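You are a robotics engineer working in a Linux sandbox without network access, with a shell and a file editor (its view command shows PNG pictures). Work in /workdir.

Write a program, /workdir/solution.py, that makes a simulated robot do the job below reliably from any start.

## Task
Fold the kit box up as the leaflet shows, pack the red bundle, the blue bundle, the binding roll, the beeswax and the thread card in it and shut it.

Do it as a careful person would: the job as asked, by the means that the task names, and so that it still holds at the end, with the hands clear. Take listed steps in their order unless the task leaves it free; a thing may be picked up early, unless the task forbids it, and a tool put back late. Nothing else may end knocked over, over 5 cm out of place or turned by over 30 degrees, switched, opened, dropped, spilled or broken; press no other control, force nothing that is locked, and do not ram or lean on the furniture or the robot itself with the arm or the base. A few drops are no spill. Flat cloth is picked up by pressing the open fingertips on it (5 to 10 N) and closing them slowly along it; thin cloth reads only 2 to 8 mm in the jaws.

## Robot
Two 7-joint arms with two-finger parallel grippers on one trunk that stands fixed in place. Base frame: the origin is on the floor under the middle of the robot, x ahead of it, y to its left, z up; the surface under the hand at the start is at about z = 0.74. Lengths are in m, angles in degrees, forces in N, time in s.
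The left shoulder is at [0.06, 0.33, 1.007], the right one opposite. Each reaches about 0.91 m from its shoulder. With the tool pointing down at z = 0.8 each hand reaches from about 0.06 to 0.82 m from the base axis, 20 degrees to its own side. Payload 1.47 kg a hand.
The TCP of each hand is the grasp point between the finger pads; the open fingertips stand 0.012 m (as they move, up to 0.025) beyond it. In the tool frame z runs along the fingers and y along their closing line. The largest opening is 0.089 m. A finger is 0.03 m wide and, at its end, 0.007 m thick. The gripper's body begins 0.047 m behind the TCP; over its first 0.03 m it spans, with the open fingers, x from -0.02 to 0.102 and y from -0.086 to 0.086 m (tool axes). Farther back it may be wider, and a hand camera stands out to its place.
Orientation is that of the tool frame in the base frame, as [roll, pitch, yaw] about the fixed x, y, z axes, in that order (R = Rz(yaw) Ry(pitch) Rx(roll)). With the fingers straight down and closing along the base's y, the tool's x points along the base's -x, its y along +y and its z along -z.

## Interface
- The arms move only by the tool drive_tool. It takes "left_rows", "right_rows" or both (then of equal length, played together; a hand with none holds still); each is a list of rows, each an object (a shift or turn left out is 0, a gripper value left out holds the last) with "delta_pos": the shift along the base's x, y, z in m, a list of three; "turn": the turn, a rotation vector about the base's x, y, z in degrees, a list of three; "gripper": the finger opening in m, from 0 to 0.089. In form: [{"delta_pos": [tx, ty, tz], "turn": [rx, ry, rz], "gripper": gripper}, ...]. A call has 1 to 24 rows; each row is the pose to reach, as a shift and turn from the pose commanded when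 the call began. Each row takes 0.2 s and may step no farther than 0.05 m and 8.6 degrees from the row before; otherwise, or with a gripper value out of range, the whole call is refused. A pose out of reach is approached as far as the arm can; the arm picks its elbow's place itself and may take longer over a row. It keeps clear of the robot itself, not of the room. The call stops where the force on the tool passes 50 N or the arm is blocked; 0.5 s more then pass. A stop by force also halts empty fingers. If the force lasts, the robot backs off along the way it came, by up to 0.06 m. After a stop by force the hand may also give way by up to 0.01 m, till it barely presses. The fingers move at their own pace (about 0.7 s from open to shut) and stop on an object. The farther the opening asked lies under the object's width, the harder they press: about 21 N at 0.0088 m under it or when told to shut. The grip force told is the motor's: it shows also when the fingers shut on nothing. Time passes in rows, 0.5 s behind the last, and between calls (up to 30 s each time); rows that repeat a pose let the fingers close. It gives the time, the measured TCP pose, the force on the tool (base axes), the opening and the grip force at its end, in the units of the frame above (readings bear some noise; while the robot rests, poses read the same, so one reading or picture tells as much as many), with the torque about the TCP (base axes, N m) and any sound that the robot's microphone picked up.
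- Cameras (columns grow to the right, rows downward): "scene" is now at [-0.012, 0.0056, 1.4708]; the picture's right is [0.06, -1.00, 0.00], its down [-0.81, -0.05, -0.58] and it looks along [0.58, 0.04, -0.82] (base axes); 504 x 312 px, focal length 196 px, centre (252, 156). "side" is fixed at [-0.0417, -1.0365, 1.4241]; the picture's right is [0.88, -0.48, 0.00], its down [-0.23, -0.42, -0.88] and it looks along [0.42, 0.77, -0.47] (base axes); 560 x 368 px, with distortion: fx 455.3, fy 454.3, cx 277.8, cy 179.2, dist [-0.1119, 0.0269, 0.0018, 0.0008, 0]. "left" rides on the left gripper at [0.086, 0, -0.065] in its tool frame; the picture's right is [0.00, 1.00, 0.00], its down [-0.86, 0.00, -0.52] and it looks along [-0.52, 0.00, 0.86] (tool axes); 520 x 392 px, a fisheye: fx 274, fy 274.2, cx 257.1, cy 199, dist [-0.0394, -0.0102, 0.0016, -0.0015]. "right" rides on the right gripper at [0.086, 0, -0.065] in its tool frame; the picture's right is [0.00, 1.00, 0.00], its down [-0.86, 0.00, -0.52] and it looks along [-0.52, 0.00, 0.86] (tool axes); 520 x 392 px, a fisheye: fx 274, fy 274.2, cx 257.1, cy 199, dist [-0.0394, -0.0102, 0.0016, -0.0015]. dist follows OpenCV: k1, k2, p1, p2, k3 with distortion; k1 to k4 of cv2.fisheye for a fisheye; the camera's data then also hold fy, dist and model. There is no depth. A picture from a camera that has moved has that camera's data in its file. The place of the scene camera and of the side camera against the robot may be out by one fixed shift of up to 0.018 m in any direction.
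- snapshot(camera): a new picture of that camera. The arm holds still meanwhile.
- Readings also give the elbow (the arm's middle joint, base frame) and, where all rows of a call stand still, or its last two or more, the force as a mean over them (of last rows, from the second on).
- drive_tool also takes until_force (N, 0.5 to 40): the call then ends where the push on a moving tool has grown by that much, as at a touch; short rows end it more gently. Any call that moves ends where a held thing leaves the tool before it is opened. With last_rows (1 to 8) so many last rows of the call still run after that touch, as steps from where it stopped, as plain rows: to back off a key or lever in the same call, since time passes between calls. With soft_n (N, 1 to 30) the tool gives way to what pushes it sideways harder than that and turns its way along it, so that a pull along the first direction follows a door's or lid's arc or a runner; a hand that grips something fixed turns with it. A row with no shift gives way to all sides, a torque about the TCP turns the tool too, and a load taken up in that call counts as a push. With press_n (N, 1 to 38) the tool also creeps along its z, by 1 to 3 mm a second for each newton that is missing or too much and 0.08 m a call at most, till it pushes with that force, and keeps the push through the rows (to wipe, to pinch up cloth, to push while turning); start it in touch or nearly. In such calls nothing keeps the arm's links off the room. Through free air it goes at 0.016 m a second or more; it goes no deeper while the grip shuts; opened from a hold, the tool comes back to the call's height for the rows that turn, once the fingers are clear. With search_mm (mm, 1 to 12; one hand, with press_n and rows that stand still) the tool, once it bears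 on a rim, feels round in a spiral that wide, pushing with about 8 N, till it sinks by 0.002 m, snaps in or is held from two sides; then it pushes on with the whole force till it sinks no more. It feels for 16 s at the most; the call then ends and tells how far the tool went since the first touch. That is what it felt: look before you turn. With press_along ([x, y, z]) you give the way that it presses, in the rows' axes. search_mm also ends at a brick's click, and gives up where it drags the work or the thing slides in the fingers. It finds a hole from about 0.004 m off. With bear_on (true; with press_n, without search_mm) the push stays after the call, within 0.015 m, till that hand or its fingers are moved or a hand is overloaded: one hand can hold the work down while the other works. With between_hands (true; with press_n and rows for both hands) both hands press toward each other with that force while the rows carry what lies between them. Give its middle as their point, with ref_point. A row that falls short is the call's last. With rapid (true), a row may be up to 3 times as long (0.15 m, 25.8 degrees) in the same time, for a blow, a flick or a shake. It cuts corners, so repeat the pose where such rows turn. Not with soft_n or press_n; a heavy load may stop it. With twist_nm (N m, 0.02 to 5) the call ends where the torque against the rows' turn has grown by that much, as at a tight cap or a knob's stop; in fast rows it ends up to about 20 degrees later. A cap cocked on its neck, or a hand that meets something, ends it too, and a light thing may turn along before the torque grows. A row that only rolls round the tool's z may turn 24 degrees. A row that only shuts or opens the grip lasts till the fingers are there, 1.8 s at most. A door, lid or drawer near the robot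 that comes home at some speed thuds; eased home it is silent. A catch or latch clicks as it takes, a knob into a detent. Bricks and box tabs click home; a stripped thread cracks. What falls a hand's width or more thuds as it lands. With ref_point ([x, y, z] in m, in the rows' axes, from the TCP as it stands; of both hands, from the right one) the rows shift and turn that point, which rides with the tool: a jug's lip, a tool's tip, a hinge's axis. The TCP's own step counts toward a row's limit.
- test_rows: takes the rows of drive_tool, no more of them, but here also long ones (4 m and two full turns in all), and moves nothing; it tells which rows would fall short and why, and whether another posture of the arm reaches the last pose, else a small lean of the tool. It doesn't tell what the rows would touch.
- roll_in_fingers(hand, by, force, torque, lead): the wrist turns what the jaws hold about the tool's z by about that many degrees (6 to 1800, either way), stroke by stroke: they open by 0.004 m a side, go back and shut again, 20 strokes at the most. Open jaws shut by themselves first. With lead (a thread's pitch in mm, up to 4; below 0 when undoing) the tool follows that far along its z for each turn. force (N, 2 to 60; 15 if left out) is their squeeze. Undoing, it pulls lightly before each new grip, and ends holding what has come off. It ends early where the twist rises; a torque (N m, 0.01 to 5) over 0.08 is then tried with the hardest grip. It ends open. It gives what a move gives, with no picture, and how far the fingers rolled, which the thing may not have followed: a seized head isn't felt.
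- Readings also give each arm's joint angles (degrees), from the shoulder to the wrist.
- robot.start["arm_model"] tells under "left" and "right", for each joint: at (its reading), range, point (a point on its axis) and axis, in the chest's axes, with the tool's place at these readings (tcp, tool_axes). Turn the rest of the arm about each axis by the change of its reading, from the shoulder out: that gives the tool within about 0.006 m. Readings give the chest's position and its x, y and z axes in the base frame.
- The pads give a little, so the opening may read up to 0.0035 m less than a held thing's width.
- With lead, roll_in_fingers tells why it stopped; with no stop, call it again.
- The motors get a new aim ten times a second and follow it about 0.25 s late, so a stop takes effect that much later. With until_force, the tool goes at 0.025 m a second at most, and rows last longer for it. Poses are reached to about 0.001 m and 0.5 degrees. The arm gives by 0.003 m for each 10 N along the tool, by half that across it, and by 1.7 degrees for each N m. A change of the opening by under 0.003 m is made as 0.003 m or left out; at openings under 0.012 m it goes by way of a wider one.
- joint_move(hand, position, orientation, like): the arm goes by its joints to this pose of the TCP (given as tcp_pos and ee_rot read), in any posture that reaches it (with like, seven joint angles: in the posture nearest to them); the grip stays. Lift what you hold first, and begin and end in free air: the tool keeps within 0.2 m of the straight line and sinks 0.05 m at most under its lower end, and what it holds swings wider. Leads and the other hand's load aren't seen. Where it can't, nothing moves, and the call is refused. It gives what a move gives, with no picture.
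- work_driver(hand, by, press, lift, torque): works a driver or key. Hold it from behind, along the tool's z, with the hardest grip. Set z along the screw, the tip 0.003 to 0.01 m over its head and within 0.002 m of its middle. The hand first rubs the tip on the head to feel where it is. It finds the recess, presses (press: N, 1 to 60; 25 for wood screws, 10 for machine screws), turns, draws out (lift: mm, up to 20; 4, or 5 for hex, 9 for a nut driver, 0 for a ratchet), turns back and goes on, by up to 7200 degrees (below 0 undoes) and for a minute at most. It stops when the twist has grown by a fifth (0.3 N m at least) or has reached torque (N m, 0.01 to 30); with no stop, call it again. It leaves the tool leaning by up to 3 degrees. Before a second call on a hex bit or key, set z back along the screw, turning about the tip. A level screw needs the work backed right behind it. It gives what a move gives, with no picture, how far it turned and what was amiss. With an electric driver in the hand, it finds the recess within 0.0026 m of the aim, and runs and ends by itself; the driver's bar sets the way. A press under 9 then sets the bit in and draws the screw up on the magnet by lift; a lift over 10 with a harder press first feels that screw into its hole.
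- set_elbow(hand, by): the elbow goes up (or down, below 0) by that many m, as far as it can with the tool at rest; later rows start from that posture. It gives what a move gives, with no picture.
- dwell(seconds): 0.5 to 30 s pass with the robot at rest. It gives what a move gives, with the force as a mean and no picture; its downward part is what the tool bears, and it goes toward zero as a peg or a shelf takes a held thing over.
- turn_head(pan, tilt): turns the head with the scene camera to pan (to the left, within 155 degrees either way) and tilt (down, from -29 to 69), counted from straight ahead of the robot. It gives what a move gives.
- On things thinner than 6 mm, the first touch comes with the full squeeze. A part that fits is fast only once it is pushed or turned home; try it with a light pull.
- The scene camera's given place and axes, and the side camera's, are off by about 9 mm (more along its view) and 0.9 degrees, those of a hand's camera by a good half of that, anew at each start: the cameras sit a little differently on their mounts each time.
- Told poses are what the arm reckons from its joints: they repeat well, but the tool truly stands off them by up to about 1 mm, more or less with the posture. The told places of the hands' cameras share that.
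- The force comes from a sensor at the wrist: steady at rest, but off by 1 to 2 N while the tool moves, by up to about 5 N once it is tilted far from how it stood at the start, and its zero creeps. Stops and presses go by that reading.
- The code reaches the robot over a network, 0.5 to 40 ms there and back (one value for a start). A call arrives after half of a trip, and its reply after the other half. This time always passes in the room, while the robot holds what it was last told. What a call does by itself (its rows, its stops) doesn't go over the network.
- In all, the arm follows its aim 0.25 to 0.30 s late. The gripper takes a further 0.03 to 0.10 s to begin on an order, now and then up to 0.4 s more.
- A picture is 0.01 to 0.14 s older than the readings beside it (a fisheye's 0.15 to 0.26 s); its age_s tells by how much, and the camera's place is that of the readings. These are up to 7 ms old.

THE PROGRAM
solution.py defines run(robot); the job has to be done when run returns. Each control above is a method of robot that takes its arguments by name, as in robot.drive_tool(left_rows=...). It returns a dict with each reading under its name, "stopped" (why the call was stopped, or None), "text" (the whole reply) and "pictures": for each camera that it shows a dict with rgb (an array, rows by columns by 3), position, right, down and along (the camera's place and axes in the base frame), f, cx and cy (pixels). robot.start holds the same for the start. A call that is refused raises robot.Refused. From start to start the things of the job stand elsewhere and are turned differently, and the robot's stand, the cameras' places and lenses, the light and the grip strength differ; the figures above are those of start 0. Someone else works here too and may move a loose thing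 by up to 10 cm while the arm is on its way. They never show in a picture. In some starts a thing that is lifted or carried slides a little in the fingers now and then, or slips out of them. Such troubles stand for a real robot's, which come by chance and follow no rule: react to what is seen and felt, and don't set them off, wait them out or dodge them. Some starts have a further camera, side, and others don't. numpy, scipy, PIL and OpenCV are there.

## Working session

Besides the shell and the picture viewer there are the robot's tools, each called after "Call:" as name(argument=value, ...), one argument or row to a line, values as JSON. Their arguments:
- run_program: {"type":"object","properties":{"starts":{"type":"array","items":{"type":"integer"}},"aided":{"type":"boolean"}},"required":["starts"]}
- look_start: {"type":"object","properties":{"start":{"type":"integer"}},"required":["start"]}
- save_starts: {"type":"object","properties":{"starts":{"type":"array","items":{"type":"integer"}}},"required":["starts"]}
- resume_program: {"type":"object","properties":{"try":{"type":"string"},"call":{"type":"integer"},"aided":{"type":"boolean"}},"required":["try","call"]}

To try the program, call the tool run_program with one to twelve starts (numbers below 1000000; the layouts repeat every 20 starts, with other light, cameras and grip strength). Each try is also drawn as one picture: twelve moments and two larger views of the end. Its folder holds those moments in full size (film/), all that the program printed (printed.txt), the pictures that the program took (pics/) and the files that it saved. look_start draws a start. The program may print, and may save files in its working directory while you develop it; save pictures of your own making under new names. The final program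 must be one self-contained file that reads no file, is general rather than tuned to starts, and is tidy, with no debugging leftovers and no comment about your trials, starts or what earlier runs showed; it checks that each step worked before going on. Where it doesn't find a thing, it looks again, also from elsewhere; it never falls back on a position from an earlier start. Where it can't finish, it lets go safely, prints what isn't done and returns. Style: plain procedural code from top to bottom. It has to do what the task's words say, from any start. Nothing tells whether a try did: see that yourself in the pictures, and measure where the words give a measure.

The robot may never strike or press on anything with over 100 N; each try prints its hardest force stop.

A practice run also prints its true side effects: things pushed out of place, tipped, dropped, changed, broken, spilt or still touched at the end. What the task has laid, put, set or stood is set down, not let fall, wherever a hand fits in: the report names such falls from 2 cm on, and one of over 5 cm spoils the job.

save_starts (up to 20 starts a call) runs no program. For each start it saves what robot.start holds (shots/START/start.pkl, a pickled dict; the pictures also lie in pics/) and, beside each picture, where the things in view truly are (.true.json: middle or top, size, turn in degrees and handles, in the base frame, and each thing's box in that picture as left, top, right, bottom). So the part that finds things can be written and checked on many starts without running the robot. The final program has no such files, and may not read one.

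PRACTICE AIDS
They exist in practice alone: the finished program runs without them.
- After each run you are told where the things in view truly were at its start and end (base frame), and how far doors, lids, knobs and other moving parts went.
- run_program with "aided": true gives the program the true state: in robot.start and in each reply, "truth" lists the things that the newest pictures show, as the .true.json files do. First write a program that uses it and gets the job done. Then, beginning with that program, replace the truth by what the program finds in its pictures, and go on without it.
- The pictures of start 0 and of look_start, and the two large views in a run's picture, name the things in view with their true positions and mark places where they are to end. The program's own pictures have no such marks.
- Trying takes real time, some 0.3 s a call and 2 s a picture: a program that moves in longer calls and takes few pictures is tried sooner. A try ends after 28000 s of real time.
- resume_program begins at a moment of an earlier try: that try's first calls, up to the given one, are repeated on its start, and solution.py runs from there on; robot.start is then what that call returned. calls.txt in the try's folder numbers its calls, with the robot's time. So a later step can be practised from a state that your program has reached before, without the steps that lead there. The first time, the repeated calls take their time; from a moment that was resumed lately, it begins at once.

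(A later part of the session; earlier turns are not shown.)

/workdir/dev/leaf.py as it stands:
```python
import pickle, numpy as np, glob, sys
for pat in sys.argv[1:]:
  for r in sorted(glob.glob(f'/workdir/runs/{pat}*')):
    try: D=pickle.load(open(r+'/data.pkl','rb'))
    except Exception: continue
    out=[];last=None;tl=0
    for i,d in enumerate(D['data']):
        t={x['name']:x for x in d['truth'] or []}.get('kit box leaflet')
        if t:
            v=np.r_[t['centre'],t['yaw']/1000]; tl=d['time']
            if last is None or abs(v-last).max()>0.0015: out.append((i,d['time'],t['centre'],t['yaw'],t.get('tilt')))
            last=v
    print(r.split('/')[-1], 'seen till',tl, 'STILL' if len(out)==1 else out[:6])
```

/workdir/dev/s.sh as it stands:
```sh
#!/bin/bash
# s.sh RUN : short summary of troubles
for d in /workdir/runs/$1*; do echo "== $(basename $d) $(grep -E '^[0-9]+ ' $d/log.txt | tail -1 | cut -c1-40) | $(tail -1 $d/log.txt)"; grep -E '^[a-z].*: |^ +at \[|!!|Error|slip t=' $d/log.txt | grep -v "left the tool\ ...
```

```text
truly, at the start (base frame, m): kit box middle [0.431, 0.145, 0.741], turned -169.0 degrees; red bundle middle [0.456, 0.515, 0.749], turned 104.0 degrees; kit box inside top [0.431, 0.144, 0.743], turned -169.0 degrees; blue bundle middle [0.575, 0.35, 0.749], turned -24.0 degrees; binding roll middle [0.317, -0.363, 0.75], turned -162.0 degrees; beeswax middle [0.518, -0.34, 0.749], turned -38.0 degrees; thread card middle [0.301, -0.201, 0.748], turned -11.0 degrees; kit box left front ear middle [0.522, 0.287, 0.741], turned to -0.0 degrees (shut 90.0, open 0.0); kit box lid middle [0.474, -0.087, 0.741], turned to 0.0 degrees (shut 90.0, open 0.0); kit box right lid wing middle [0.371, -0.11, 0.741], turned to 0.0 degrees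 (shut 90.0, open 0.0); kit box lid flap middle [0.495, -0.196, 0.741], turned to 0.0 degrees (shut 90.0, open 0.0); kit box leaflet middle [0.776, 0.183, 0.873], turned -89.0 degrees; kit box left lid wing middle [0.579, -0.07, 0.741], turned to 0.0 degrees (shut 90.0, open 0.0); kit box inner wall middle [0.398, 0.317, 0.741], turned to 0.0 degrees (shut 90.0, open 0.0); kit box wall top middle [0.403, 0.291, 0.741], turned to -0.0 degrees (shut 90.0, open 0.0); kit box left side middle [0.544, 0.167, 0.741], turned to 0.0 degrees (shut 90.0, open 0.0)
truly, at the end (base frame, m): kit box middle [0.484, 0.083, 0.741], turned -176.0 degrees; red bundle middle [0.53, 0.042, 0.752], turned 94.0 degrees; kit box inside top [0.484, 0.081, 0.743], turned -176.0 degrees; blue bundle middle [0.453, 0.073, 0.752], turned 4.0 degrees; binding roll middle [0.446, 0.019, 0.753], turned -68.0 degrees; beeswax middle [0.438, 0.132, 0.752], turned 34.0 degrees; thread card middle [0.521, 0.13, 0.751], turned 4.0 degrees; kit box lid middle [0.484, 0.076, 0.79], turned to 92.0 degrees (shut 90.0, open 0.0); kit box wall top middle [0.478, 0.176, 0.79], turned to 86.5 degrees (shut 90.0, open 0.0); kit box left lid wing middle [0.572, 0.085, 0.771], turned to 87.7 degrees (shut 90.0, open 0.0); kit box left side middle [0.576, 0.089, 0.766], turned to 89.2 degrees (shut 90.0, open 0.0); kit box lid flap middle [0.478, 0.168, 0.77], turned to 87.7 degrees (shut 90.0, open 0.0); kit box left back ear middle [0.555, -0.006, 0.766], turned to 89.5 degrees (shut 90.0, open 0.0); kit box left front ear middle [0.54, 0.18, 0.766], turned to 89.6 degrees (shut 90.0, open 0.0); kit box inner wall middle [0.478, 0.173, 0.766], turned to 92.7 degrees (shut 90.0, open 0.0); kit box back wall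 middle [0.49, -0.014, 0.766], turned to 87.9 degrees (shut 90.0, open 0.0)
truly, parts that move: kit box left front ear turns from 90 (shut) to 0 (open) degrees: -0 at the start, -13.3 to 152.2 on the way, 89.6 at the end; kit box lid turns from 90 (shut) to 0 (open) degrees: 0 at the start, -0.1 to 92 on the way, 92 at the end; kit box right lid wing turns from 90 (shut) to 0 (open) degrees: 0 at the start, 0 to 150.1 on the way, 88.6 at the end; kit box lid flap turns from 90 (shut) to 0 (open) degrees: 0 at the start, 0 to 123.7 on the way, 87.7 at the end; kit box left lid wing turns from 90 (shut) to 0 (open) degrees: 0 at the start, 0 to 146.7 on the way, 87.7 at the end; kit box inner wall turns from 90 (shut) to 0 (open) degrees: 0 at the start, 0 to 123.8 on the way, 92.7 at the end; kit box wall top turns from 90 (shut) to 0 (open) degrees: -0 at the start, -0.1 to 87.9 on the way, 86.5 at the end; kit box left side turns from 90 (shut) to 0 (open) degrees: 0 at the start, 0 to 140.9 on the way, 89.2 at the end

start 312: the program ran to its end; ended at 1066 s after 692 calls; force stops 0; side effects: none; picture: runs/070_start312/film.png
truly, at the start (base frame, m): kit box middle [0.525, 0.019, 0.741], turned 20.0 degrees; red bundle middle [0.428, 0.453, 0.749], turned -141.0 degrees; kit box inside top [0.524, 0.02, 0.743], turned 20.0 degrees; blue bundle middle [0.678, 0.504, 0.749], turned -109.0 degrees; binding roll middle [0.712, -0.183, 0.75], turned 115.0 degrees; beeswax middle [0.573, -0.255, 0.749], turned 169.0 degrees; thread card middle [0.37, -0.237, 0.748], turned 124.0 degrees; kit box lid middle [0.444, 0.241, 0.741], turned to 0.0 degrees (shut 90.0, open 0.0); kit box right lid wing middle [0.543, 0.28, 0.741], turned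 to 0.0 degrees (shut 90.0, open 0.0); kit box back wall middle [0.484, 0.132, 0.741], turned to -0.0 degrees (shut 90.0, open 0.0); kit box left front ear middle [0.458, -0.136, 0.741], turned to -0.0 degrees (shut 90.0, open 0.0); kit box right back ear middle [0.592, 0.171, 0.741], turned to 0.0 degrees (shut 90.0, open 0.0); kit box lid flap middle [0.407, 0.345, 0.741], turned to 0.0 degrees (shut 90.0, open 0.0); kit box left lid wing middle [0.344, 0.208, 0.741], turned to 0.0 degrees (shut 90.0, open 0.0); kit box left back ear middle [0.375, 0.092, 0.741], turned to 0.0 degrees (shut 90.0, open 0.0); kit box left side middle [0.416, -0.021, 0.741], turned to 0.0 degrees (shut 90.0, open 0.0)
truly, at the end (base frame, m): kit box middle [0.494, -0.077, 0.741], turned -2.0 degrees; red bundle middle [0.541, -0.039, 0.752], turned 88.0 degrees; kit box inside top [0.494, -0.076, 0.743], turned -2.0 degrees; blue bundle middle [0.463, -0.069, 0.752], turned 179.0 degrees; binding roll middle [0.457, -0.013, 0.753], turned -173.0 degrees; beeswax middle [0.454, -0.125, 0.752], turned -91.0 degrees; thread card middle [0.536, -0.124, 0.751], turned 178.0 degrees; kit box lid middle [0.494, -0.071, 0.79], turned to 91.8 degrees (shut 90.0, open 0.0); kit box right lid wing middle [0.582, -0.077, 0.772], turned to 87.6 degrees (shut 90.0, open 0.0); kit box wall top middle [0.491, -0.171, 0.79], turned to 86.7 degrees (shut 90.0, open 0.0); kit box right side middle [0.586, -0.08, 0.766], turned to 89.1 degrees (shut 90.0, open 0.0); kit box lid flap middle [0.492, -0.163, 0.772], turned to 87.8 degrees (shut 90.0, open 0.0); kit box right back ear middle [0.562, 0.014, 0.766], turned to 89.4 degrees (shut 90.0, open 0.0); kit box right front ear middle [0.554, -0.173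, 0.766], turned to 89.6 degrees (shut 90.0, open 0.0); kit box inner wall middle [0.492, -0.167, 0.766], turned to 92.5 degrees (shut 90.0, open 0.0); kit box back wall middle [0.497, 0.02, 0.766], turned to 87.6 degrees (shut 90.0, open 0.0)
truly, parts that move: kit box lid turns from 90 (shut) to 0 (open) degrees: 0 at the start, -3.2 to 91.8 on the way, 91.8 at the end; kit box right lid wing turns from 90 (shut) to 0 (open) degrees: 0 at the start, 0 to 144.3 on the way, 87.6 at the end; kit box back wall turns from 90 (shut) to 0 (open) degrees: -0 at the start, -0.2 to 90.5 on the way, 87.6 at the end; kit box left front ear turns from 90 (shut) to 0 (open) degrees: -0 at the start, -13.8 to 154.9 on the way, 89.6 at the end; kit box right back ear turns from 90 (shut) to 0 (open) degrees: 0 at the start, -11.1 to 152.7 on the way, 89.4 at the end; kit box lid flap turns from 90 (shut) to 0 (open) degrees: 0 at the start, 0 to 125.1 on the way, 87.8 at the end; kit box left lid wing turns from 90 (shut) to 0 (open) degrees: 0 at the start, 0 to 149.9 on the way, 88.6 at the end; kit box left back ear turns from 90 (shut) to 0 (open) degrees: 0 at the start, -13.8 to 153.5 on the way, 89.4 at the end

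start 313: the program ran to its end; ended at 1118 s after 717 calls; force stops 0; side effects: none; picture: runs/070_start313/film.png
truly, at the start (base frame, m): kit box middle [0.609, 0.256, 0.741], turned -166.0 degrees; red bundle middle [0.677, 0.597, 0.749], turned -114.0 degrees; kit box inside top [0.609, 0.254, 0.743], turned -166.0 degrees; blue bundle middle [0.53, 0.572, 0.749], turned 109.0 degrees; binding roll middle [0.431, 0.063, 0.75], turned -60.0 degrees; beeswax middle [0.529, -0.28, 0.749], turned -159.0 degrees; thread card middle [0.691, -0.244, 0.748], turned 96.0 degrees; kit box right front ear middle [0.467, 0.346, 0.741], turned to -0.0 degrees (shut 90.0, open 0.0); kit box inner wall middle [0.566, 0.425, 0.741], turned to 0.0 degrees (shut 90.0, open 0.0); kit box wall top middle [0.572, 0.399, 0.741], turned to -0.0 degrees (shut 90.0, open 0.0); kit box front wall middle [0.579, 0.373, 0.741], turned to -0.0 degrees (shut 90.0, open 0.0); kit box right lid wing middle [0.566, -0.003, 0.741], turned to 0.0 degrees (shut 90.0, open 0.0); kit box right back ear middle [0.527, 0.111, 0.741], turned to 0.0 degrees (shut 90.0, open 0.0); kit box right side middle [0.497, 0.227, 0.741], turned to 0.0 degrees (shut 90.0, open 0.0); kit box left front ear middle [0.691, 0.403, 0.741], turned to -0.0 degrees (shut 90.0, open 0.0); kit box lid middle [0.667, 0.027, 0.741], turned to 0.0 degrees (shut 90.0, open 0.0)
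truly, at the end (base frame, m): kit box middle [0.54, 0.083, 0.741], turned -177.0 degrees; red bundle middle [0.584, 0.045, 0.752], turned 93.0 degrees; kit box inside top [0.541, 0.081, 0.743], turned -177.0 degrees; blue bundle middle [0.508, 0.074, 0.752], turned -177.0 degrees; binding roll middle [0.501, 0.02, 0.753], turned -110.0 degrees; beeswax middle [0.496, 0.125, 0.752], turned -87.0 degrees; thread card middle [0.578, 0.127, 0.751], turned -176.0 degrees; kit box lid middle [0.541, 0.076, 0.789], turned to 92.7 degrees (shut 90.0, open 0.0); kit box wall top middle [0.536, 0.176, 0.79], turned to 86.7 degrees (shut 90.0, open 0.0); kit box left lid wing middle [0.628, 0.083, 0.771], turned to 87.8 degrees (shut 90.0, open 0.0); kit box left side middle [0.632, 0.087, 0.766], turned to 89.2 degrees (shut 90.0, open 0.0); kit box lid flap middle [0.536, 0.168, 0.77], turned to 86.9 degrees (shut 90.0, open 0.0); kit box left back ear middle [0.61, -0.007, 0.766], turned to 89.4 degrees (shut 90.0, open 0.0); kit box left front ear middle [0.599, 0.179, 0.766], turned to 89.6 degrees (shut 90.0, open 0.0); kit box inner wall middle [0.536, 0.173, 0.766], turned to 92.4 degrees (shut 90.0, open 0.0); kit box back wall middle [0.545, -0.015, 0.766], turned to 87.4 degrees (shut 90.0, open 0.0)
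truly, parts that move: kit box right front ear turns from 90 (shut) to 0 (open) degrees: -0 at the start, -24.5 to 154.8 on the way, 89.6 at the end; kit box inner wall turns from 90 (shut) to 0 (open) degrees: 0 at the start, 0 to 124.7 on the way, 92.4 at the end; kit box wall top turns from 90 (shut) to 0 (open) degrees: -0 at the start, -0.1 to 88.2 on the way, 86.7 at the end; kit box front wall turns from 90 (shut) to 0 (open) degrees: -0 at the start, -0 to 90.6 on the way, 89.4 at the end; kit box right lid wing turns from 90 (shut) to 0 (open) degrees: 0 at the start, 0 to 150.8 on the way, 88.7 at the end; kit box right back ear turns from 90 (shut) to 0 (open) degrees: 0 at the start, -24.5 to 156.2 on the way, 89.4 at the end; kit box right side turns from 90 (shut) to 0 (open) degrees: 0 at the start, 0 to 144.9 on the way, 89.2 at the end; kit box left front ear turns from 90 (shut) to 0 (open) degrees: -0 at the start, -9.2 to 150.7 on the way, 89.6 at the end

start 315: the program ran to its end; ended at 1021 s after 670 calls; force stops 0; side effects: none; picture: runs/070_start315/film.png
truly, at the start (base frame, m): kit box middle [0.486, 0.068, 0.741], turned -148.0 degrees; red bundle middle [0.452, 0.376, 0.749], turned -144.0 degrees; kit box inside top [0.487, 0.067, 0.743], turned -148.0 degrees; blue bundle middle [0.73, 0.441, 0.749], turned 164.0 degrees; binding roll middle [0.387, -0.212, 0.75], turned 142.0 degrees; beeswax middle [0.736, -0.386, 0.749], turned 102.0 degrees; thread card middle [0.595, -0.391, 0.748], turned -89.0 degrees; kit box front wall middle [0.423, 0.171, 0.741], turned to -0.0 degrees (shut 90.0, open 0.0); kit box wall top middle [0.408, 0.194, 0.741], turned to -0.0 degrees (shut 90.0, open 0.0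); kit box left front ear middle [0.52, 0.233, 0.741], turned to -0.0 degrees (shut 90.0, open 0.0); kit box inner wall middle [0.394, 0.217, 0.741], turned to 0.0 degrees (shut 90.0, open 0.0); kit box left side middle [0.585, 0.129, 0.741], turned to 0.0 degrees (shut 90.0, open 0.0); kit box right front ear middle [0.324, 0.112, 0.741], turned to -0.0 degrees (shut 90.0, open 0.0); kit box right side middle [0.388, 0.008, 0.741], turned to 0.0 degrees (shut 90.0, open 0.0); kit box back wall middle [0.549, -0.035, 0.741], turned to -0.0 degrees (shut 90.0, open 0.0); kit box left back ear middle [0.647, 0.027, 0.741], turned to 0.0 degrees (shut 90.0, open 0.0)
truly, at the end (base frame, m): kit box middle [0.508, 0.079, 0.741], turned -179.0 degrees; red bundle middle [0.552, 0.036, 0.752], turned 91.0 degrees; kit box inside top [0.508, 0.077, 0.743], turned -179.0 degrees; blue bundle middle [0.477, 0.071, 0.752], turned -178.0 degrees; binding roll middle [0.468, 0.015, 0.753], turned -149.0 degrees; beeswax middle [0.464, 0.128, 0.752], turned -149.0 degrees; thread card middle [0.548, 0.124, 0.751], turned 2.0 degrees; kit box lid middle [0.508, 0.072, 0.79], turned to 91.7 degrees (shut 90.0, open 0.0); kit box wall top middle [0.506, 0.173, 0.79], turned to 86.9 degrees (shut 90.0, open 0.0); kit box left lid wing middle [0.596, 0.078, 0.771], turned to 87.6 degrees (shut 90.0, open 0.0); kit box left side middle [0.6, 0.081, 0.766], turned to 89.1 degrees (shut 90.0, open 0.0); kit box lid flap middle [0.506, 0.165, 0.771], turned to 88.0 degrees (shut 90.0, open 0.0); kit box left back ear middle [0.575, -0.013, 0.766], turned to 89.4 degrees (shut 90.0, open 0.0); kit box left front ear middle [0.569, 0.174, 0.766], turned to 89.6 degrees (shut 90.0, open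 0.0); kit box inner wall middle [0.506, 0.169, 0.766], turned to 92.2 degrees (shut 90.0, open 0.0); kit box back wall middle [0.51, -0.018, 0.766], turned to 87.9 degrees (shut 90.0, open 0.0)
truly, parts that move: kit box front wall turns from 90 (shut) to 0 (open) degrees: -0 at the start, -0 to 90.9 on the way, 89.4 at the end; kit box wall top turns from 90 (shut) to 0 (open) degrees: -0 at the start, -0.1 to 88.6 on the way, 86.9 at the end; kit box left front ear turns from 90 (shut) to 0 (open) degrees: -0 at the start, -9.1 to 152.9 on the way, 89.6 at the end; kit box inner wall turns from 90 (shut) to 0 (open) degrees: 0 at the start, 0 to 123.9 on the way, 92.2 at the end; kit box left side turns from 90 (shut) to 0 (open) degrees: 0 at the start, 0 to 138.9 on the way, 89.1 at the end; kit box right front ear turns from 90 (shut) to 0 (open) degrees: -0 at the start, -18.7 to 155.3 on the way, 89.6 at the end; kit box right side turns from 90 (shut) to 0 (open) degrees: 0 at the start, 0 to 142.8 on the way, 89.1 at the end; kit box back wall turns from 90 (shut) to 0 (open) degrees: -0 at the start, -0.1 to 90.5 on the way, 87.9 at the end

start 316: the program ran to its end; ended at 1117 s after 765 calls; force stops 2, the hardest at 50 N; side effects: none; picture: runs/070_start316/film.png
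truly, at the start (base frame, m): kit box middle [0.35, 0.05, 0.741], turned -174.0 degrees; red bundle middle [0.464, 0.353, 0.749], turned 133.0 degrees; kit box inside top [0.35, 0.048, 0.743], turned -174.0 degrees; blue bundle middle [0.674, 0.315, 0.749], turned -120.0 degrees; binding roll middle [0.287, -0.365, 0.75], turned -51.0 degrees; beeswax middle [0.527, -0.44, 0.749], turned -117.0 degrees; thread card middle [0.403, -0.452, 0.748], turned 108.0 degrees; kit box left front ear middle [0.453, 0.183, 0.741], turned to -0.0 degrees (shut 90.0, open 0.0); kit box left side middle [0.465, 0.061, 0.741], turned to 0.0 degrees (shut 90.0, open 0.0); kit box lid middle [0.373, -0.185, 0.741], turned to 0.0 degrees (shut 90.0, open 0.0); kit box lid flap middle [0.384, -0.296, 0.741], turned to 0.0 degrees (shut 90.0, open 0.0); kit box left lid wing middle [0.479, -0.178, 0.741], turned to 0.0 degrees (shut 90.0, open 0.0); kit box front wall middle [0.338, 0.17, 0.741], turned to -0.0 degrees (shut 90.0, open 0.0); kit box wall top middle [0.336, 0.197, 0.741], turned to -0.0 degrees (shut 90.0, open 0.0); kit box inner wall middle [0.333, 0.224, 0.741], turned to 0.0 degrees (shut 90.0, open 0.0); kit box right lid wing middle [0.268, -0.199, 0.741], turned to 0.0 degrees (shut 90.0, open 0.0)
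truly, at the end (base frame, m): kit box middle [0.412, 0.09, 0.741], turned -179.0 degrees; red bundle middle [0.456, 0.05, 0.752], turned 90.0 degrees; kit box inside top [0.412, 0.088, 0.743], turned -179.0 degrees; blue bundle middle [0.379, 0.082, 0.752], turned -179.0 degrees; binding roll middle [0.373, 0.027, 0.753], turned 40.0 degrees; beeswax middle [0.371, 0.14, 0.752], turned -30.0 degrees; thread card middle [0.456, 0.135, 0.751], turned -179.0 degrees; kit box lid middle [0.412, 0.083, 0.79], turned to 92.2 degrees (shut 90.0, open 0.0); kit box left lid wing middle [0.499, 0.088, 0.771], turned to 87.7 degrees (shut 90.0, open 0.0); kit box wall top middle [0.41, 0.183, 0.79], turned to 87.7 degrees (shut 90.0, open 0.0); kit box left side middle [0.503, 0.092, 0.766], turned to 89.1 degrees (shut 90.0, open 0.0); kit box lid flap middle [0.41, 0.175, 0.771], turned to 87.3 degrees (shut 90.0, open 0.0); kit box left back ear middle [0.478, -0.002, 0.766], turned to 89.4 degrees (shut 90.0, open 0.0); kit box left front ear middle [0.472, 0.184, 0.766], turned to 89.6 degrees (shut 90.0, open 0.0); kit box inner wall middle [0.41, 0.179, 0.766], turned to 91.4 degrees (shut 90.0, open 0.0); kit box back wall middle [0.413, -0.008, 0.766], turned to 87.3 degrees (shut 90.0, open 0.0)
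truly, parts that move: kit box left front ear turns from 90 (shut) to 0 (open) degrees: -0 at the start, -15.8 to 150.7 on the way, 89.6 at the end; kit box left side turns from 90 (shut) to 0 (open) degrees: 0 at the start, 0 to 141.8 on the way, 89.1 at the end; kit box lid turns from 90 (shut) to 0 (open) degrees: 0 at the start, -3 to 92.2 on the way, 92.2 at the end; kit box lid flap turns from 90 (shut) to 0 (open) degrees: 0 at the start, 0 to 126.8 on the way, 87.3 at the end; kit box left lid wing turns from 90 (shut) to 0 (open) degrees: 0 at the start, 0 to 148.5 on the way, 87.7 at the end; kit box front wall turns from 90 (shut) to 0 (open) degrees: -0 at the start, -0 to 91.2 on the way, 89.4 at the end; kit box wall top turns from 90 (shut) to 0 (open) degrees: -0 at the start, -0.1 to 88.9 on the way, 87.7 at the end; kit box inner wall turns from 90 (shut) to 0 (open) degrees: 0 at the start, 0 to 122.5 on the way, 91.4 at the end

start 317: the program ran to its end; ended at 1115 s after 707 calls; force stops 0; side effects: none; picture: runs/070_start317/film.png
truly, at the start (base frame, m): kit box middle [0.556, 0.305, 0.741], turned -176.0 degrees; red bundle middle [0.417, 0.625, 0.749], turned -149.0 degrees; kit box inside top [0.556, 0.303, 0.743], turned -176.0 degrees; blue bundle middle [0.737, 0.597, 0.749], turned -148.0 degrees; binding roll middle [0.575, -0.175, 0.75], turned 109.0 degrees; beeswax middle [0.479, -0.193, 0.749], turned 122.0 degrees; thread card middle [0.404, -0.067, 0.748], turned 36.0 degrees; kit box right front ear middle [0.432, 0.419, 0.741], turned to -0.0 degrees (shut 90.0, open 0.0); kit box inner wall middle [0.544, 0.48, 0.741], turned to 0.0 degrees (shut 90.0, open 0.0); kit box wall top middle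 [0.546, 0.453, 0.741], turned to -0.0 degrees (shut 90.0, open 0.0); kit box front wall middle [0.547, 0.425, 0.741], turned to -0.0 degrees (shut 90.0, open 0.0); kit box right lid wing middle [0.467, 0.059, 0.741], turned to 0.0 degrees (shut 90.0, open 0.0); kit box right side middle [0.44, 0.297, 0.741], turned to 0.0 degrees (shut 90.0, open 0.0); kit box lid middle [0.572, 0.069, 0.741], turned to 0.0 degrees (shut 90.0, open 0.0); kit box lid flap middle [0.58, -0.042, 0.741], turned to 0.0 degrees (shut 90.0, open 0.0); kit box right back ear middle [0.449, 0.177, 0.741], turned to 0.0 degrees (shut 90.0, open 0.0)
truly, at the end (base frame, m): kit box middle [0.49, 0.081, 0.741], turned -177.0 degrees; red bundle middle [0.537, 0.042, 0.752], turned 92.0 degrees; kit box inside top [0.49, 0.08, 0.743], turned -177.0 degrees; blue bundle middle [0.461, 0.073, 0.752], turned -177.0 degrees; binding roll middle [0.453, 0.019, 0.753], turned -177.0 degrees; beeswax middle [0.448, 0.132, 0.752], turned -148.0 degrees; thread card middle [0.532, 0.125, 0.751], turned -178.0 degrees; kit box lid middle [0.49, 0.074, 0.79], turned to 92.5 degrees (shut 90.0, open 0.0); kit box wall top middle [0.486, 0.175, 0.79], turned to 87.0 degrees (shut 90.0, open 0.0); kit box left lid wing middle [0.578, 0.081, 0.771], turned to 87.7 degrees (shut 90.0, open 0.0); kit box left side middle [0.582, 0.085, 0.766], turned to 89.2 degrees (shut 90.0, open 0.0); kit box lid flap middle [0.486, 0.166, 0.77], turned to 87.0 degrees (shut 90.0, open 0.0); kit box left front ear middle [0.548, 0.177, 0.766], turned to 89.6 degrees (shut 90.0, open 0.0); kit box left back ear middle [0.559, -0.009, 0.766], turned to 89.4 degrees (shut 90.0, open 0.0); kit box inner wall middle [0.486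, 0.171, 0.766], turned to 92.1 degrees (shut 90.0, open 0.0); kit box front wall middle [0.485, 0.178, 0.766], turned to 89.4 degrees (shut 90.0, open 0.0)
truly, parts that move: kit box right front ear turns from 90 (shut) to 0 (open) degrees: -0 at the start, -16.8 to 153.7 on the way, 89.6 at the end; kit box inner wall turns from 90 (shut) to 0 (open) degrees: 0 at the start, 0 to 124.2 on the way, 92.1 at the end; kit box wall top turns from 90 (shut) to 0 (open) degrees: -0 at the start, -0.1 to 88.3 on the way, 87 at the end; kit box front wall turns from 90 (shut) to 0 (open) degrees: -0 at the start, -0 to 90.6 on the way, 89.4 at the end; kit box right lid wing turns from 90 (shut) to 0 (open) degrees: 0 at the start, 0 to 148.5 on the way, 87.9 at the end; kit box right side turns from 90 (shut) to 0 (open) degrees: 0 at the start, 0 to 142.1 on the way, 89.2 at the end; kit box lid turns from 90 (shut) to 0 (open) degrees: 0 at the start, -3.1 to 92.5 on the way, 92.5 at the end; kit box lid flap turns from 90 (shut) to 0 (open) degrees: 0 at the start, 0 to 119 on the way, 87 at the end
```

```bash
cd /workdir && dev/s.sh 070 130; python3 dev/leaf.py 070 | grep -v STILL; for d in runs/070*; do grep -A2 "^   down t" $d/log.txt | sed -E "s/ +/ /g; s/'//g" | cut -c1-62 | sed 2d | tr '\n' ' '; echo; done;  grep -h "lies off" runs/070*/log.txt | sed -E 's/.*slot//; s/ +/ /g' | paste - - - - - 
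```

```text
== 070_start303 16 shutting the lid t=991.5 real=1748 | end 1111.2 real=2017
the near side: the finger slipped off the near side
 at [<lambda>:1600, fold_side:1208, fold_up:1197, pry_up:1164] 209.8
packing the beeswax: the fingers did not get hold of the beeswax
 at [<lambda>:1608, pack:1513, put_in_box:1486, pick_up:914] 893.5
== 070_start304 16 shutting the lid t=1282.0 real=2160 | end 1416.8 real=2372
the far side: the fingers did not get hold of the beeswax
 at [clear_work_room:959, pick_up:914] 80.5
the near side: the box does not lie as expected
 at [<lambda>:1600, fold_side:1208, fold_up:1194, hold:1118, locate:1028] 316.7
 !! 711.1 stopped in row 3 (right hand): the force on the tool passed its limit at 50 N (the readings are from []
the near wing: the finger missed the edge of the near wing
 at [<lambda>:1605, fold_wing:1213, fold_up:1197, pry_up:1158] 713.4
 !! 819.2 stopped in row 3 (right hand): the force on the tool passed its limit at 50 N (the readings are from []
the near wing: the finger missed the edge of the near wing
 at [<lambda>:1605, fold_wing:1213, fold_up:1197, pry_up:1158] 821.5
packing the binding roll: the box does not lie as expected
 at [<lambda>:1608, pack:1513, put_in_box:1499, locate:1028] 1168.0
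packing the beeswax: the box does not lie as expected
 at [<lambda>:1608, pack:1513, put_in_box:1499, locate:1028] 1217.7
shutting the lid: the fingers slid off the front wall
 at [shut_lid:1439, bring_over_by_edge:1408] 1348.5
shutting the lid: the fingers slid off the front wall
 at [shut_lid:1439, bring_over_by_edge:1408] 1382.4
shutting the lid: the fingers slid off the front wall
 at [shut_lid:1439, bring_over_by_edge:1408] 1416.8
== 070_start305 16 shutting the lid t=957.9 real=1693 | end 1078.9 real=1967
== 070_start306 16 shutting the lid t=990.8 real=1727 | end 1113.7 real=1995
the far side: the fingers did not get hold of the thread card
 at [clear_work_room:959, pick_up:914] 104.9
== 070_start307 16 shutting the lid t=862.9 real=1499 | end 982.8 real=1757
 !! LEAFLET 492.6 [0.768, -0.073, 0.873] [0.77, -0.073, 0.873]
== 070_start310 16 shutting the lid t=951.7 real=1688 | end 1074.4 real=1965
the far side: the fingers did not get hold of the beeswax
 at [clear_work_room:959, pick_up:914] 71.9
== 070_start311 16 shutting the lid t=979.6 real=1679 | end 1098.6 real=1940
the near side: the finger slipped off the near side
 at [<lambda>:1600, fold_side:1208, fold_up:1197, pry_up:1164] 244.6
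== 070_start312 16 shutting the lid t=946.8 real=1701 | end 1065.8 real=1975
== 070_start313 16 shutting the lid t=997.2 real=1715 | end 1117.9 real=1977
== 070_start315 16 shutting the lid t=903.0 real=1601 | end 1021.2 real=1864
== 070_start316 16 shutting the lid t=997.6 real=1808 | end 1117.2 real=2075
 !! 509.3 stopped in row 3 (right hand): the force on the tool passed its limit at 50 N (the readings are from []
the near wing: the finger missed the edge of the near wing
 at [<lambda>:1605, fold_wing:1213, fold_up:1197, pry_up:1158] 511.6
 !! 584.5 stopped in row 3 (right hand): the force on the tool passed its limit at 50 N (the readings are from []
the near wing: the finger missed the edge of the near wing
 at [<lambda>:1605, fold_wing:1213, fold_up:1197, pry_up:1158] 586.8
== 070_start317 16 shutting the lid t=991.3 real=1683 | end 1114.4 real=1953
070_start307 seen till 825.2 [(10, 42.6, [0.768, -0.073, 0.873], -92.0, 0), (56, 516.2, [0.77, -0.073, 0.873], -91.0, 0)]
070_start313 seen till 0 []
070_start317 seen till 0 []
 down t=1081.5 l [ 0. 85.8 51.7] F [-0.6 3.7 4.2] 0.0   true {flap: 118.3, lid: 83.0, back wall: 86.4}  

 down t=1049.3 l [ 1.1 87.3 52.3] F [-1.1 5.4 5.1] 0.0   true {flap: 114.7, lid: 84.7, back wall: 86.6}  
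 down t=1084.2 l [ 0.4 85.7 52.1] F [-3.1 7.3 6.5] 0.0   true {flap: 115.4, back wall: 86.6, lid: 84.8} BOX [ 4. -1.] 
 down t=952.1 l [ 0.3 86.1 52.6] F [-1.8 5.7 5.7] 0.0   true {flap: 117.1, lid: 84.4, back wall: 86.5}  
 down t=1042.3 l [ 0.8 85.8 51.9] F [-2.1 3.3 5.5] 0.0   true {flap: 120.5, lid: 83.6, back wall: 86.5}  
 down t=1069.4 l [ 0.6 85.9 51. ] F [0.7 3.3 1.1] 0.0   true {lid: 83.7, back wall: 86.5}  
 down t=1036.7 r [ 0.2 85.6 51.3] F [-0.7 3.9 2.9] 0.0   true {flap: 120.8, lid: 83.5, back wall: 86.4}  
 down t=1087.5 l [ 1.5 87.1 52.4] F [-2. 6.1 5.7] 0.0   true {flap: 112.5, back wall: 86.6, lid: 85.1} BOX [ 4. -2.] 
 down t=992.1 l [ 0.6 85.7 52. ] F [-1.2 3.9 4. ] 0.0   true {flap: 122.9, lid: 83.9, back wall: 86.5}  
 down t=1088.5 l [ 0.4 85.1 51.1] F [-0.1 3.8 2.9] 0.0   true {flap: 123.2, lid: 83.7, back wall: 86.5}  
 down t=1082.4 l [ 0.6 86.2 52.4] F [-2.6 5.4 6.2] 0.0   true {back wall: 86.5, flap: 115.8, lid: 84.3}  
 [-0.2 1. ] 0.752	 [4.2 0.2] 0.752	 [ 0.7 -0.3] 0.753	 [1.3 1.4] 0.752	 [ 1. -1.5] 0.751
 [ 1.4 -2.7] 0.752	 [ 4.7 -1. ] 0.752	 [ 1.1 -0.2] 0.751	 [ 0.3 -2.1] 0.752	 [0.1 1.6] 0.752
 [-0. 2.7] 0.753	 [0.4 2.8] 0.752	 [ 0.2 -1. ] 0.751	 [ 1.2 -0.4] 0.752	 [3.9 0.6] 0.752
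 [0.9 0.1] 0.753	 [1. 2.2] 0.752	 [ 0.6 -1.2] 0.751	 [-0.3 1.3] 0.752	 [ 0.9 -0.5] 0.752
 [-0.3 0.8] 0.753	 [0.4 1.9] 0.752	 [ 1.1 -0.6] 0.751	 [ 0.7 -2.2] 0.752	 [ 0.8 -0.5] 0.752
 [1. 0.7] 0.753	 [0.9 3.8] 0.752	 [-0.3 1. ] 0.751	 [ 1.2 -3.9] 0.752	 [ 3.6 -0.5] 0.752
 [-0.2 0.2] 0.753	 [-0.2 1.4] 0.752	 [-0.5 -0.5] 0.751	 [1.1 0.5] 0.752	 [ 2.1 -0.3] 0.752
 [ 0.4 -1.1] 0.753	 [ 0.7 -2. ] 0.752	 [0.6 0.5] 0.751	 [1. 0.7] 0.752	 [ 3.4 -0.8] 0.752
 [0.9 1.6] 0.753	 [ 0. -0.3] 0.752	 [ 0.8 -5.3] 0.752	 [ 0.8 -2.2] 0.751	 [-0.7 -3.3] 0.752
 [ 4.1 -0.6] 0.752	 [ 0.8 -0.4] 0.753	 [-0.5 0.7] 0.752	 [-0.7 -0.3] 0.751	 [0.1 0.5] 0.752
 [ 1.5 -0.6] 0.752	 [0.8 0.5] 0.753	 [0.2 1.5] 0.752	 [2.1 1.5] 0.751	 [ 0.7 -0.2] 0.752
 [2.8 0.5] 0.752	 [-0.1 1.8] 0.753	 [-0.1 1.9] 0.752	 [ 0.6 -2.1] 0.751	
```

```bash
cd /workdir; f() { grep -v "spot#\|^ *true\|^ *at \[\|left the tool" | sed -E "s/ +/ /g; s/'//g" | cut -c1-${1:-120}; }; sed -n '/^7 the near/,/^8 /p' runs/070_start304/log.txt | f | head -32; echo; sed -n '/^7 the near/,/^8 /p' runs/070_start316/log.txt | f | grep -v fit | head -20; echo; sed -n '/^16 shut/,$p' runs/070_start304/log.txt | f 150 | head -16; grep -h "fit#" runs/070_start304/log.txt | awk '{print $1,$2,$3}' | tr '\n' ' ' | cut -c1-1500
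```

```text
7 the near wing t=688.2 real=1230
 fit#76 225/7 0.52px at [0.444 0.08 ] 1.4 err [1.2 0.9] -0.6 
 !! 711.1 stopped in row 3 (right hand): the force on the tool passed its limit at 50 N (the readings are from []
 preload t=711.1 r [-133.8 -239.3 -0.1] F [-4.4 -0.9 8.1] 0.0 
 preload t=712.3 r [-123.8 -239.5 0.2] F [-4.5 -0.9 3.8] 0.0 
 preload t=713.4 r [-114.7 -239.1 0.1] F [-6.2 -0.9 4.7] 0.0 
the near wing: the finger missed the edge of the near wing
 fit#80 285/6 0.59px at [0.463 0.08 ] 4.4 err [-0. 0.5] -0.6 fw=88(86) nw=43(0) 
 fit#84 701/0 0.51px at [0.463 0.08 ] 4.5 err [0.4 0.7] -0.5 fw=88(86) 
 gripped t=763.6 r [ 180.5 -238.3 4.7] F [ 0.1 -0.2 -0.2] 0.0441 
 set t=772.7 r [ 203.4 -329.1 4.4] F [ 0.2 -0.1 0.1] 0.0441 
 elbow 782.0 right [-40. -2. 42.] -> [-22. -2. 24.] [ 0.4 -0.1 0.4] 
 fit#87 207/4 0.77px at [0.463 0.08 ] 4.7 err [0. 1.] -0.3 
 fit#89 265/1 0.76px at [0.44 0.086] -0.3 err [-0.8 0.8] -0.3 fw=89(86) 
 fit#91 227/5 0.52px at [0.442 0.085] -0.7 err [ 1.1 -0.1] -0.7 
 !! 819.2 stopped in row 3 (right hand): the force on the tool passed its limit at 50 N (the readings are from []
 preload t=819.2 r [-134.6 -239.9 0. ] F [-5.1 -1.7 10.6] 0.0 
 preload t=820.4 r [-124.9 -240.4 0. ] F [-4.1 -0.8 4.2] 0.0 
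 preload t=821.5 r [-117.5 -240.3 0.1] F [-6.5 -1. 5.3] 0.0 
the near wing: the finger missed the edge of the near wing
 fit#95 271/6 0.51px at [0.457 0.084] 2.5 err [-0.5 0.1] -0.5 fw=88(86) nw=45(-0) 
 fit#99 727/0 0.50px at [0.458 0.085] 2.7 err [-0.5 0.5] -0.3 fw=88(86) 
 fit#101 207/5 0.78px at [0.457 0.085] 2.9 err [-0.8 0.9] -0.1 
 fit#103 273/1 0.73px at [0.44 0.084] 0.0 err [0.1 1.5] 0.0 fw=89(86) 
 fit#105 226/6 0.53px at [0.442 0.084] -0.2 err [1.7 0.7] -0.2 
 preload t=897.2 r [-130.6 -239.6 0. ] F [-6.2 -0.2 10.3] 0.0 
 preload t=898.4 r [-129.9 -239.5 -0.1] F [-13.9 1.7 13.9] 0.0 
 preload t=899.5 r [-127.3 -241.3 0.1] F [-11.2 1.1 1.5] 0.0 
 preload t=900.6 r [-125.8 -241.8 0.3] F [-14.3 0.7 3.1] 0.0 
 preload t=901.8 r [-125. -242.1 0.3] F [-15.6 -0.4 4.4] 0.0 
 lifted t=903.9 r [-125.4 -242.8 15.6] F [-14.6 -1.4 -1. ] 0.0 
 pried t=906.3 r [ -99.6 -240.2 38.1] F [ 0. 0.1 -0.3] 0.0 

7 the near wing t=486.1 real=949
 !! 509.3 stopped in row 3 (right hand): the force on the tool passed its limit at 50 N (the readings are from []
 preload t=509.3 r [-132.4 -239.6 -0.7] F [-6.2 -1.1 11.7] 0.0 
 preload t=510.4 r [-122. -239.9 -0.9] F [-4.3 -0.7 3.3] 0.0 
 preload t=511.6 r [-112.3 -240.4 -0.9] F [-5.4 -0.3 3.8] 0.0 
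the near wing: the finger missed the edge of the near wing
 !! 584.5 stopped in row 3 (right hand): the force on the tool passed its limit at 50 N (the readings are from []
 preload t=584.5 r [-135. -239. -1.] F [-4.2 -1.4 9. ] 0.0 
 preload t=585.7 r [-123.5 -239.9 -0.8] F [-3.3 -0.8 3.3] 0.0 
 preload t=586.8 r [-115.1 -240.2 -1. ] F [-5.4 -1. 4.4] 0.0 
the near wing: the finger missed the edge of the near wing
 preload t=663.8 r [-132. -239.3 -0.9] F [-7.8 0.1 10.6] 0.0 
 preload t=664.9 r [-131.6 -239.1 -0.9] F [-15.1 2.6 13.6] 0.0 
 preload t=666.1 r [-129.2 -241.2 -0.6] F [-11.1 1.8 0.8] 0.0 
 preload t=667.2 r [-127.6 -242.2 -0.6] F [-14.7 0.9 3.3] 0.0 
 lifted t=669.3 r [-124.6 -243.7 14.6] F [-15. -1.7 -0.7] 0.0 
 pried t=671.6 r [ -99.2 -240.4 37.6] F [-0.6 -0.1 -0.4] 0.0 
 overfolded t=688.6 r [ -63.8 -238.6 13.4] F [-0.9 -0.6 5. ] 0.0 
8 the flap t=703.5 real=1323

16 shutting the lid t=1282.0 real=2160
 fit#143 293/5 0.53px at [0.441 0.087] 0.5 err [-0.7 0.8] -0.5 
 grip t=1297.5 r [ -0.2 -329. 13.8] F [-0.1 -3. 1.2] 0.0032 
 raise t=1313.3 r [ -0.3 -86.5 242.2] F [ 1.5 -0.7 0.5] 0.0032 
 lowered t=1316.3 r [ -0.4 -223.7 201.4] F [-0.5 -2.5 3.2] 0.0029 
 fit#147 933/1 0.51px at [0.442 0.087] 0.4 err [0.4 1.4] -0.6 bw=31(33) l=1(-1) f=61(60) fw=86(86) nw=90(91) {flap: 60.4, lid: -0.9, back wall: 32.8}
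 fit#149 408/6 0.51px at [0.443 0.088] -0.0 err [0.8 2.2] -1.0 
 pinned t=1347.5 l [ 1.6 90.9 37.2] F [-2.1 1.8 8.1] 0.0 
shutting the lid: the fingers slid off the front wall
 fit#153 316/0 0.71px at [0.442 0.079] -0.1 err [0.3 1.5] -0.1 bw=31(32) l=-1(-1) 
 fit#155 415/30 0.49px at [0.443 0.082] -0.5 err [0.9 4.6] -0.5 
 pinned t=1381.4 l [ 1.2 91.7 37.6] F [-2.4 1.1 8. ] 0.0 
shutting the lid: the fingers slid off the front wall
 fit#159 345/0 0.52px at [0.443 0.072] -0.6 err [0.1 1.3] -0.6 bw=30(32) l=0(-1) 
 fit#161 419/32 0.48px at [0.444 0.075] -1.0 err [1. 4.4] -1.0 
 pinned t=1415.9 l [ 1.2 91.1 36.8] F [-2.6 1.3 7.4] 0.0 
fit#9 1041/0 0.50px fit#15 299/0 0.25px fit#19 174/0 0.51px fit#21 266/0 0.50px fit#23 226/0 1.23px fit#27 710/0 0.50px fit#29 184/4 1.41px fit#33 653/0 0.49px fit#35 203/0 0.75px fit#37 259/0 0.50px fit#39 143/23 0.78px fit#43 319/0 0.50px fit#45 149/17 1.22px fit#49 639/6 0.48px fit#51 252/2 0.98px fit#55 716/4 0.50px fit#57 212/0 1.00px fit#61 676/0 0.50px fit#63 232/3 0.94px fit#64 100/0 0.51px fit#68 738/0 0.50px fit#70 274/0 0.53px fit#74 707/0 0.51px fit#76 225/7 0.52px fit#80 285/6 0.59px fit#84 701/0 0.51px fit#87 207/4 0.77px fit#89 265/1 0.76px fit#91 227/5 0.52px fit#95 271/6 0.51px fit#99 727/0 0.50px fit#101 207/5 0.78px fit#103 273/1 0.73px fit#105 226/6 0.53px fit#109 724/0 0.50px fit#111 224/0 0.54px fit#115 714/0 0.49px fit#117 292/8 0.70px fit#121 906/2 0.50px fit#123 164/0 0.50px fit#125 155/0 0.50px fit#127 81/12 1.06px fit#131 274/1 0.47px fit#133 57/15 1.04px fit#137 272/1 0.45px fit#139 126/4 0.96px fit#143 293/5 0.53px fit#147 933/1 0.51px fit#149 408/6 0.51px fit#153 316/0 0.71px fit#155 415/30 0.49px fit#159 345/0 0.52px fit#161 419/32 0.48px 
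```

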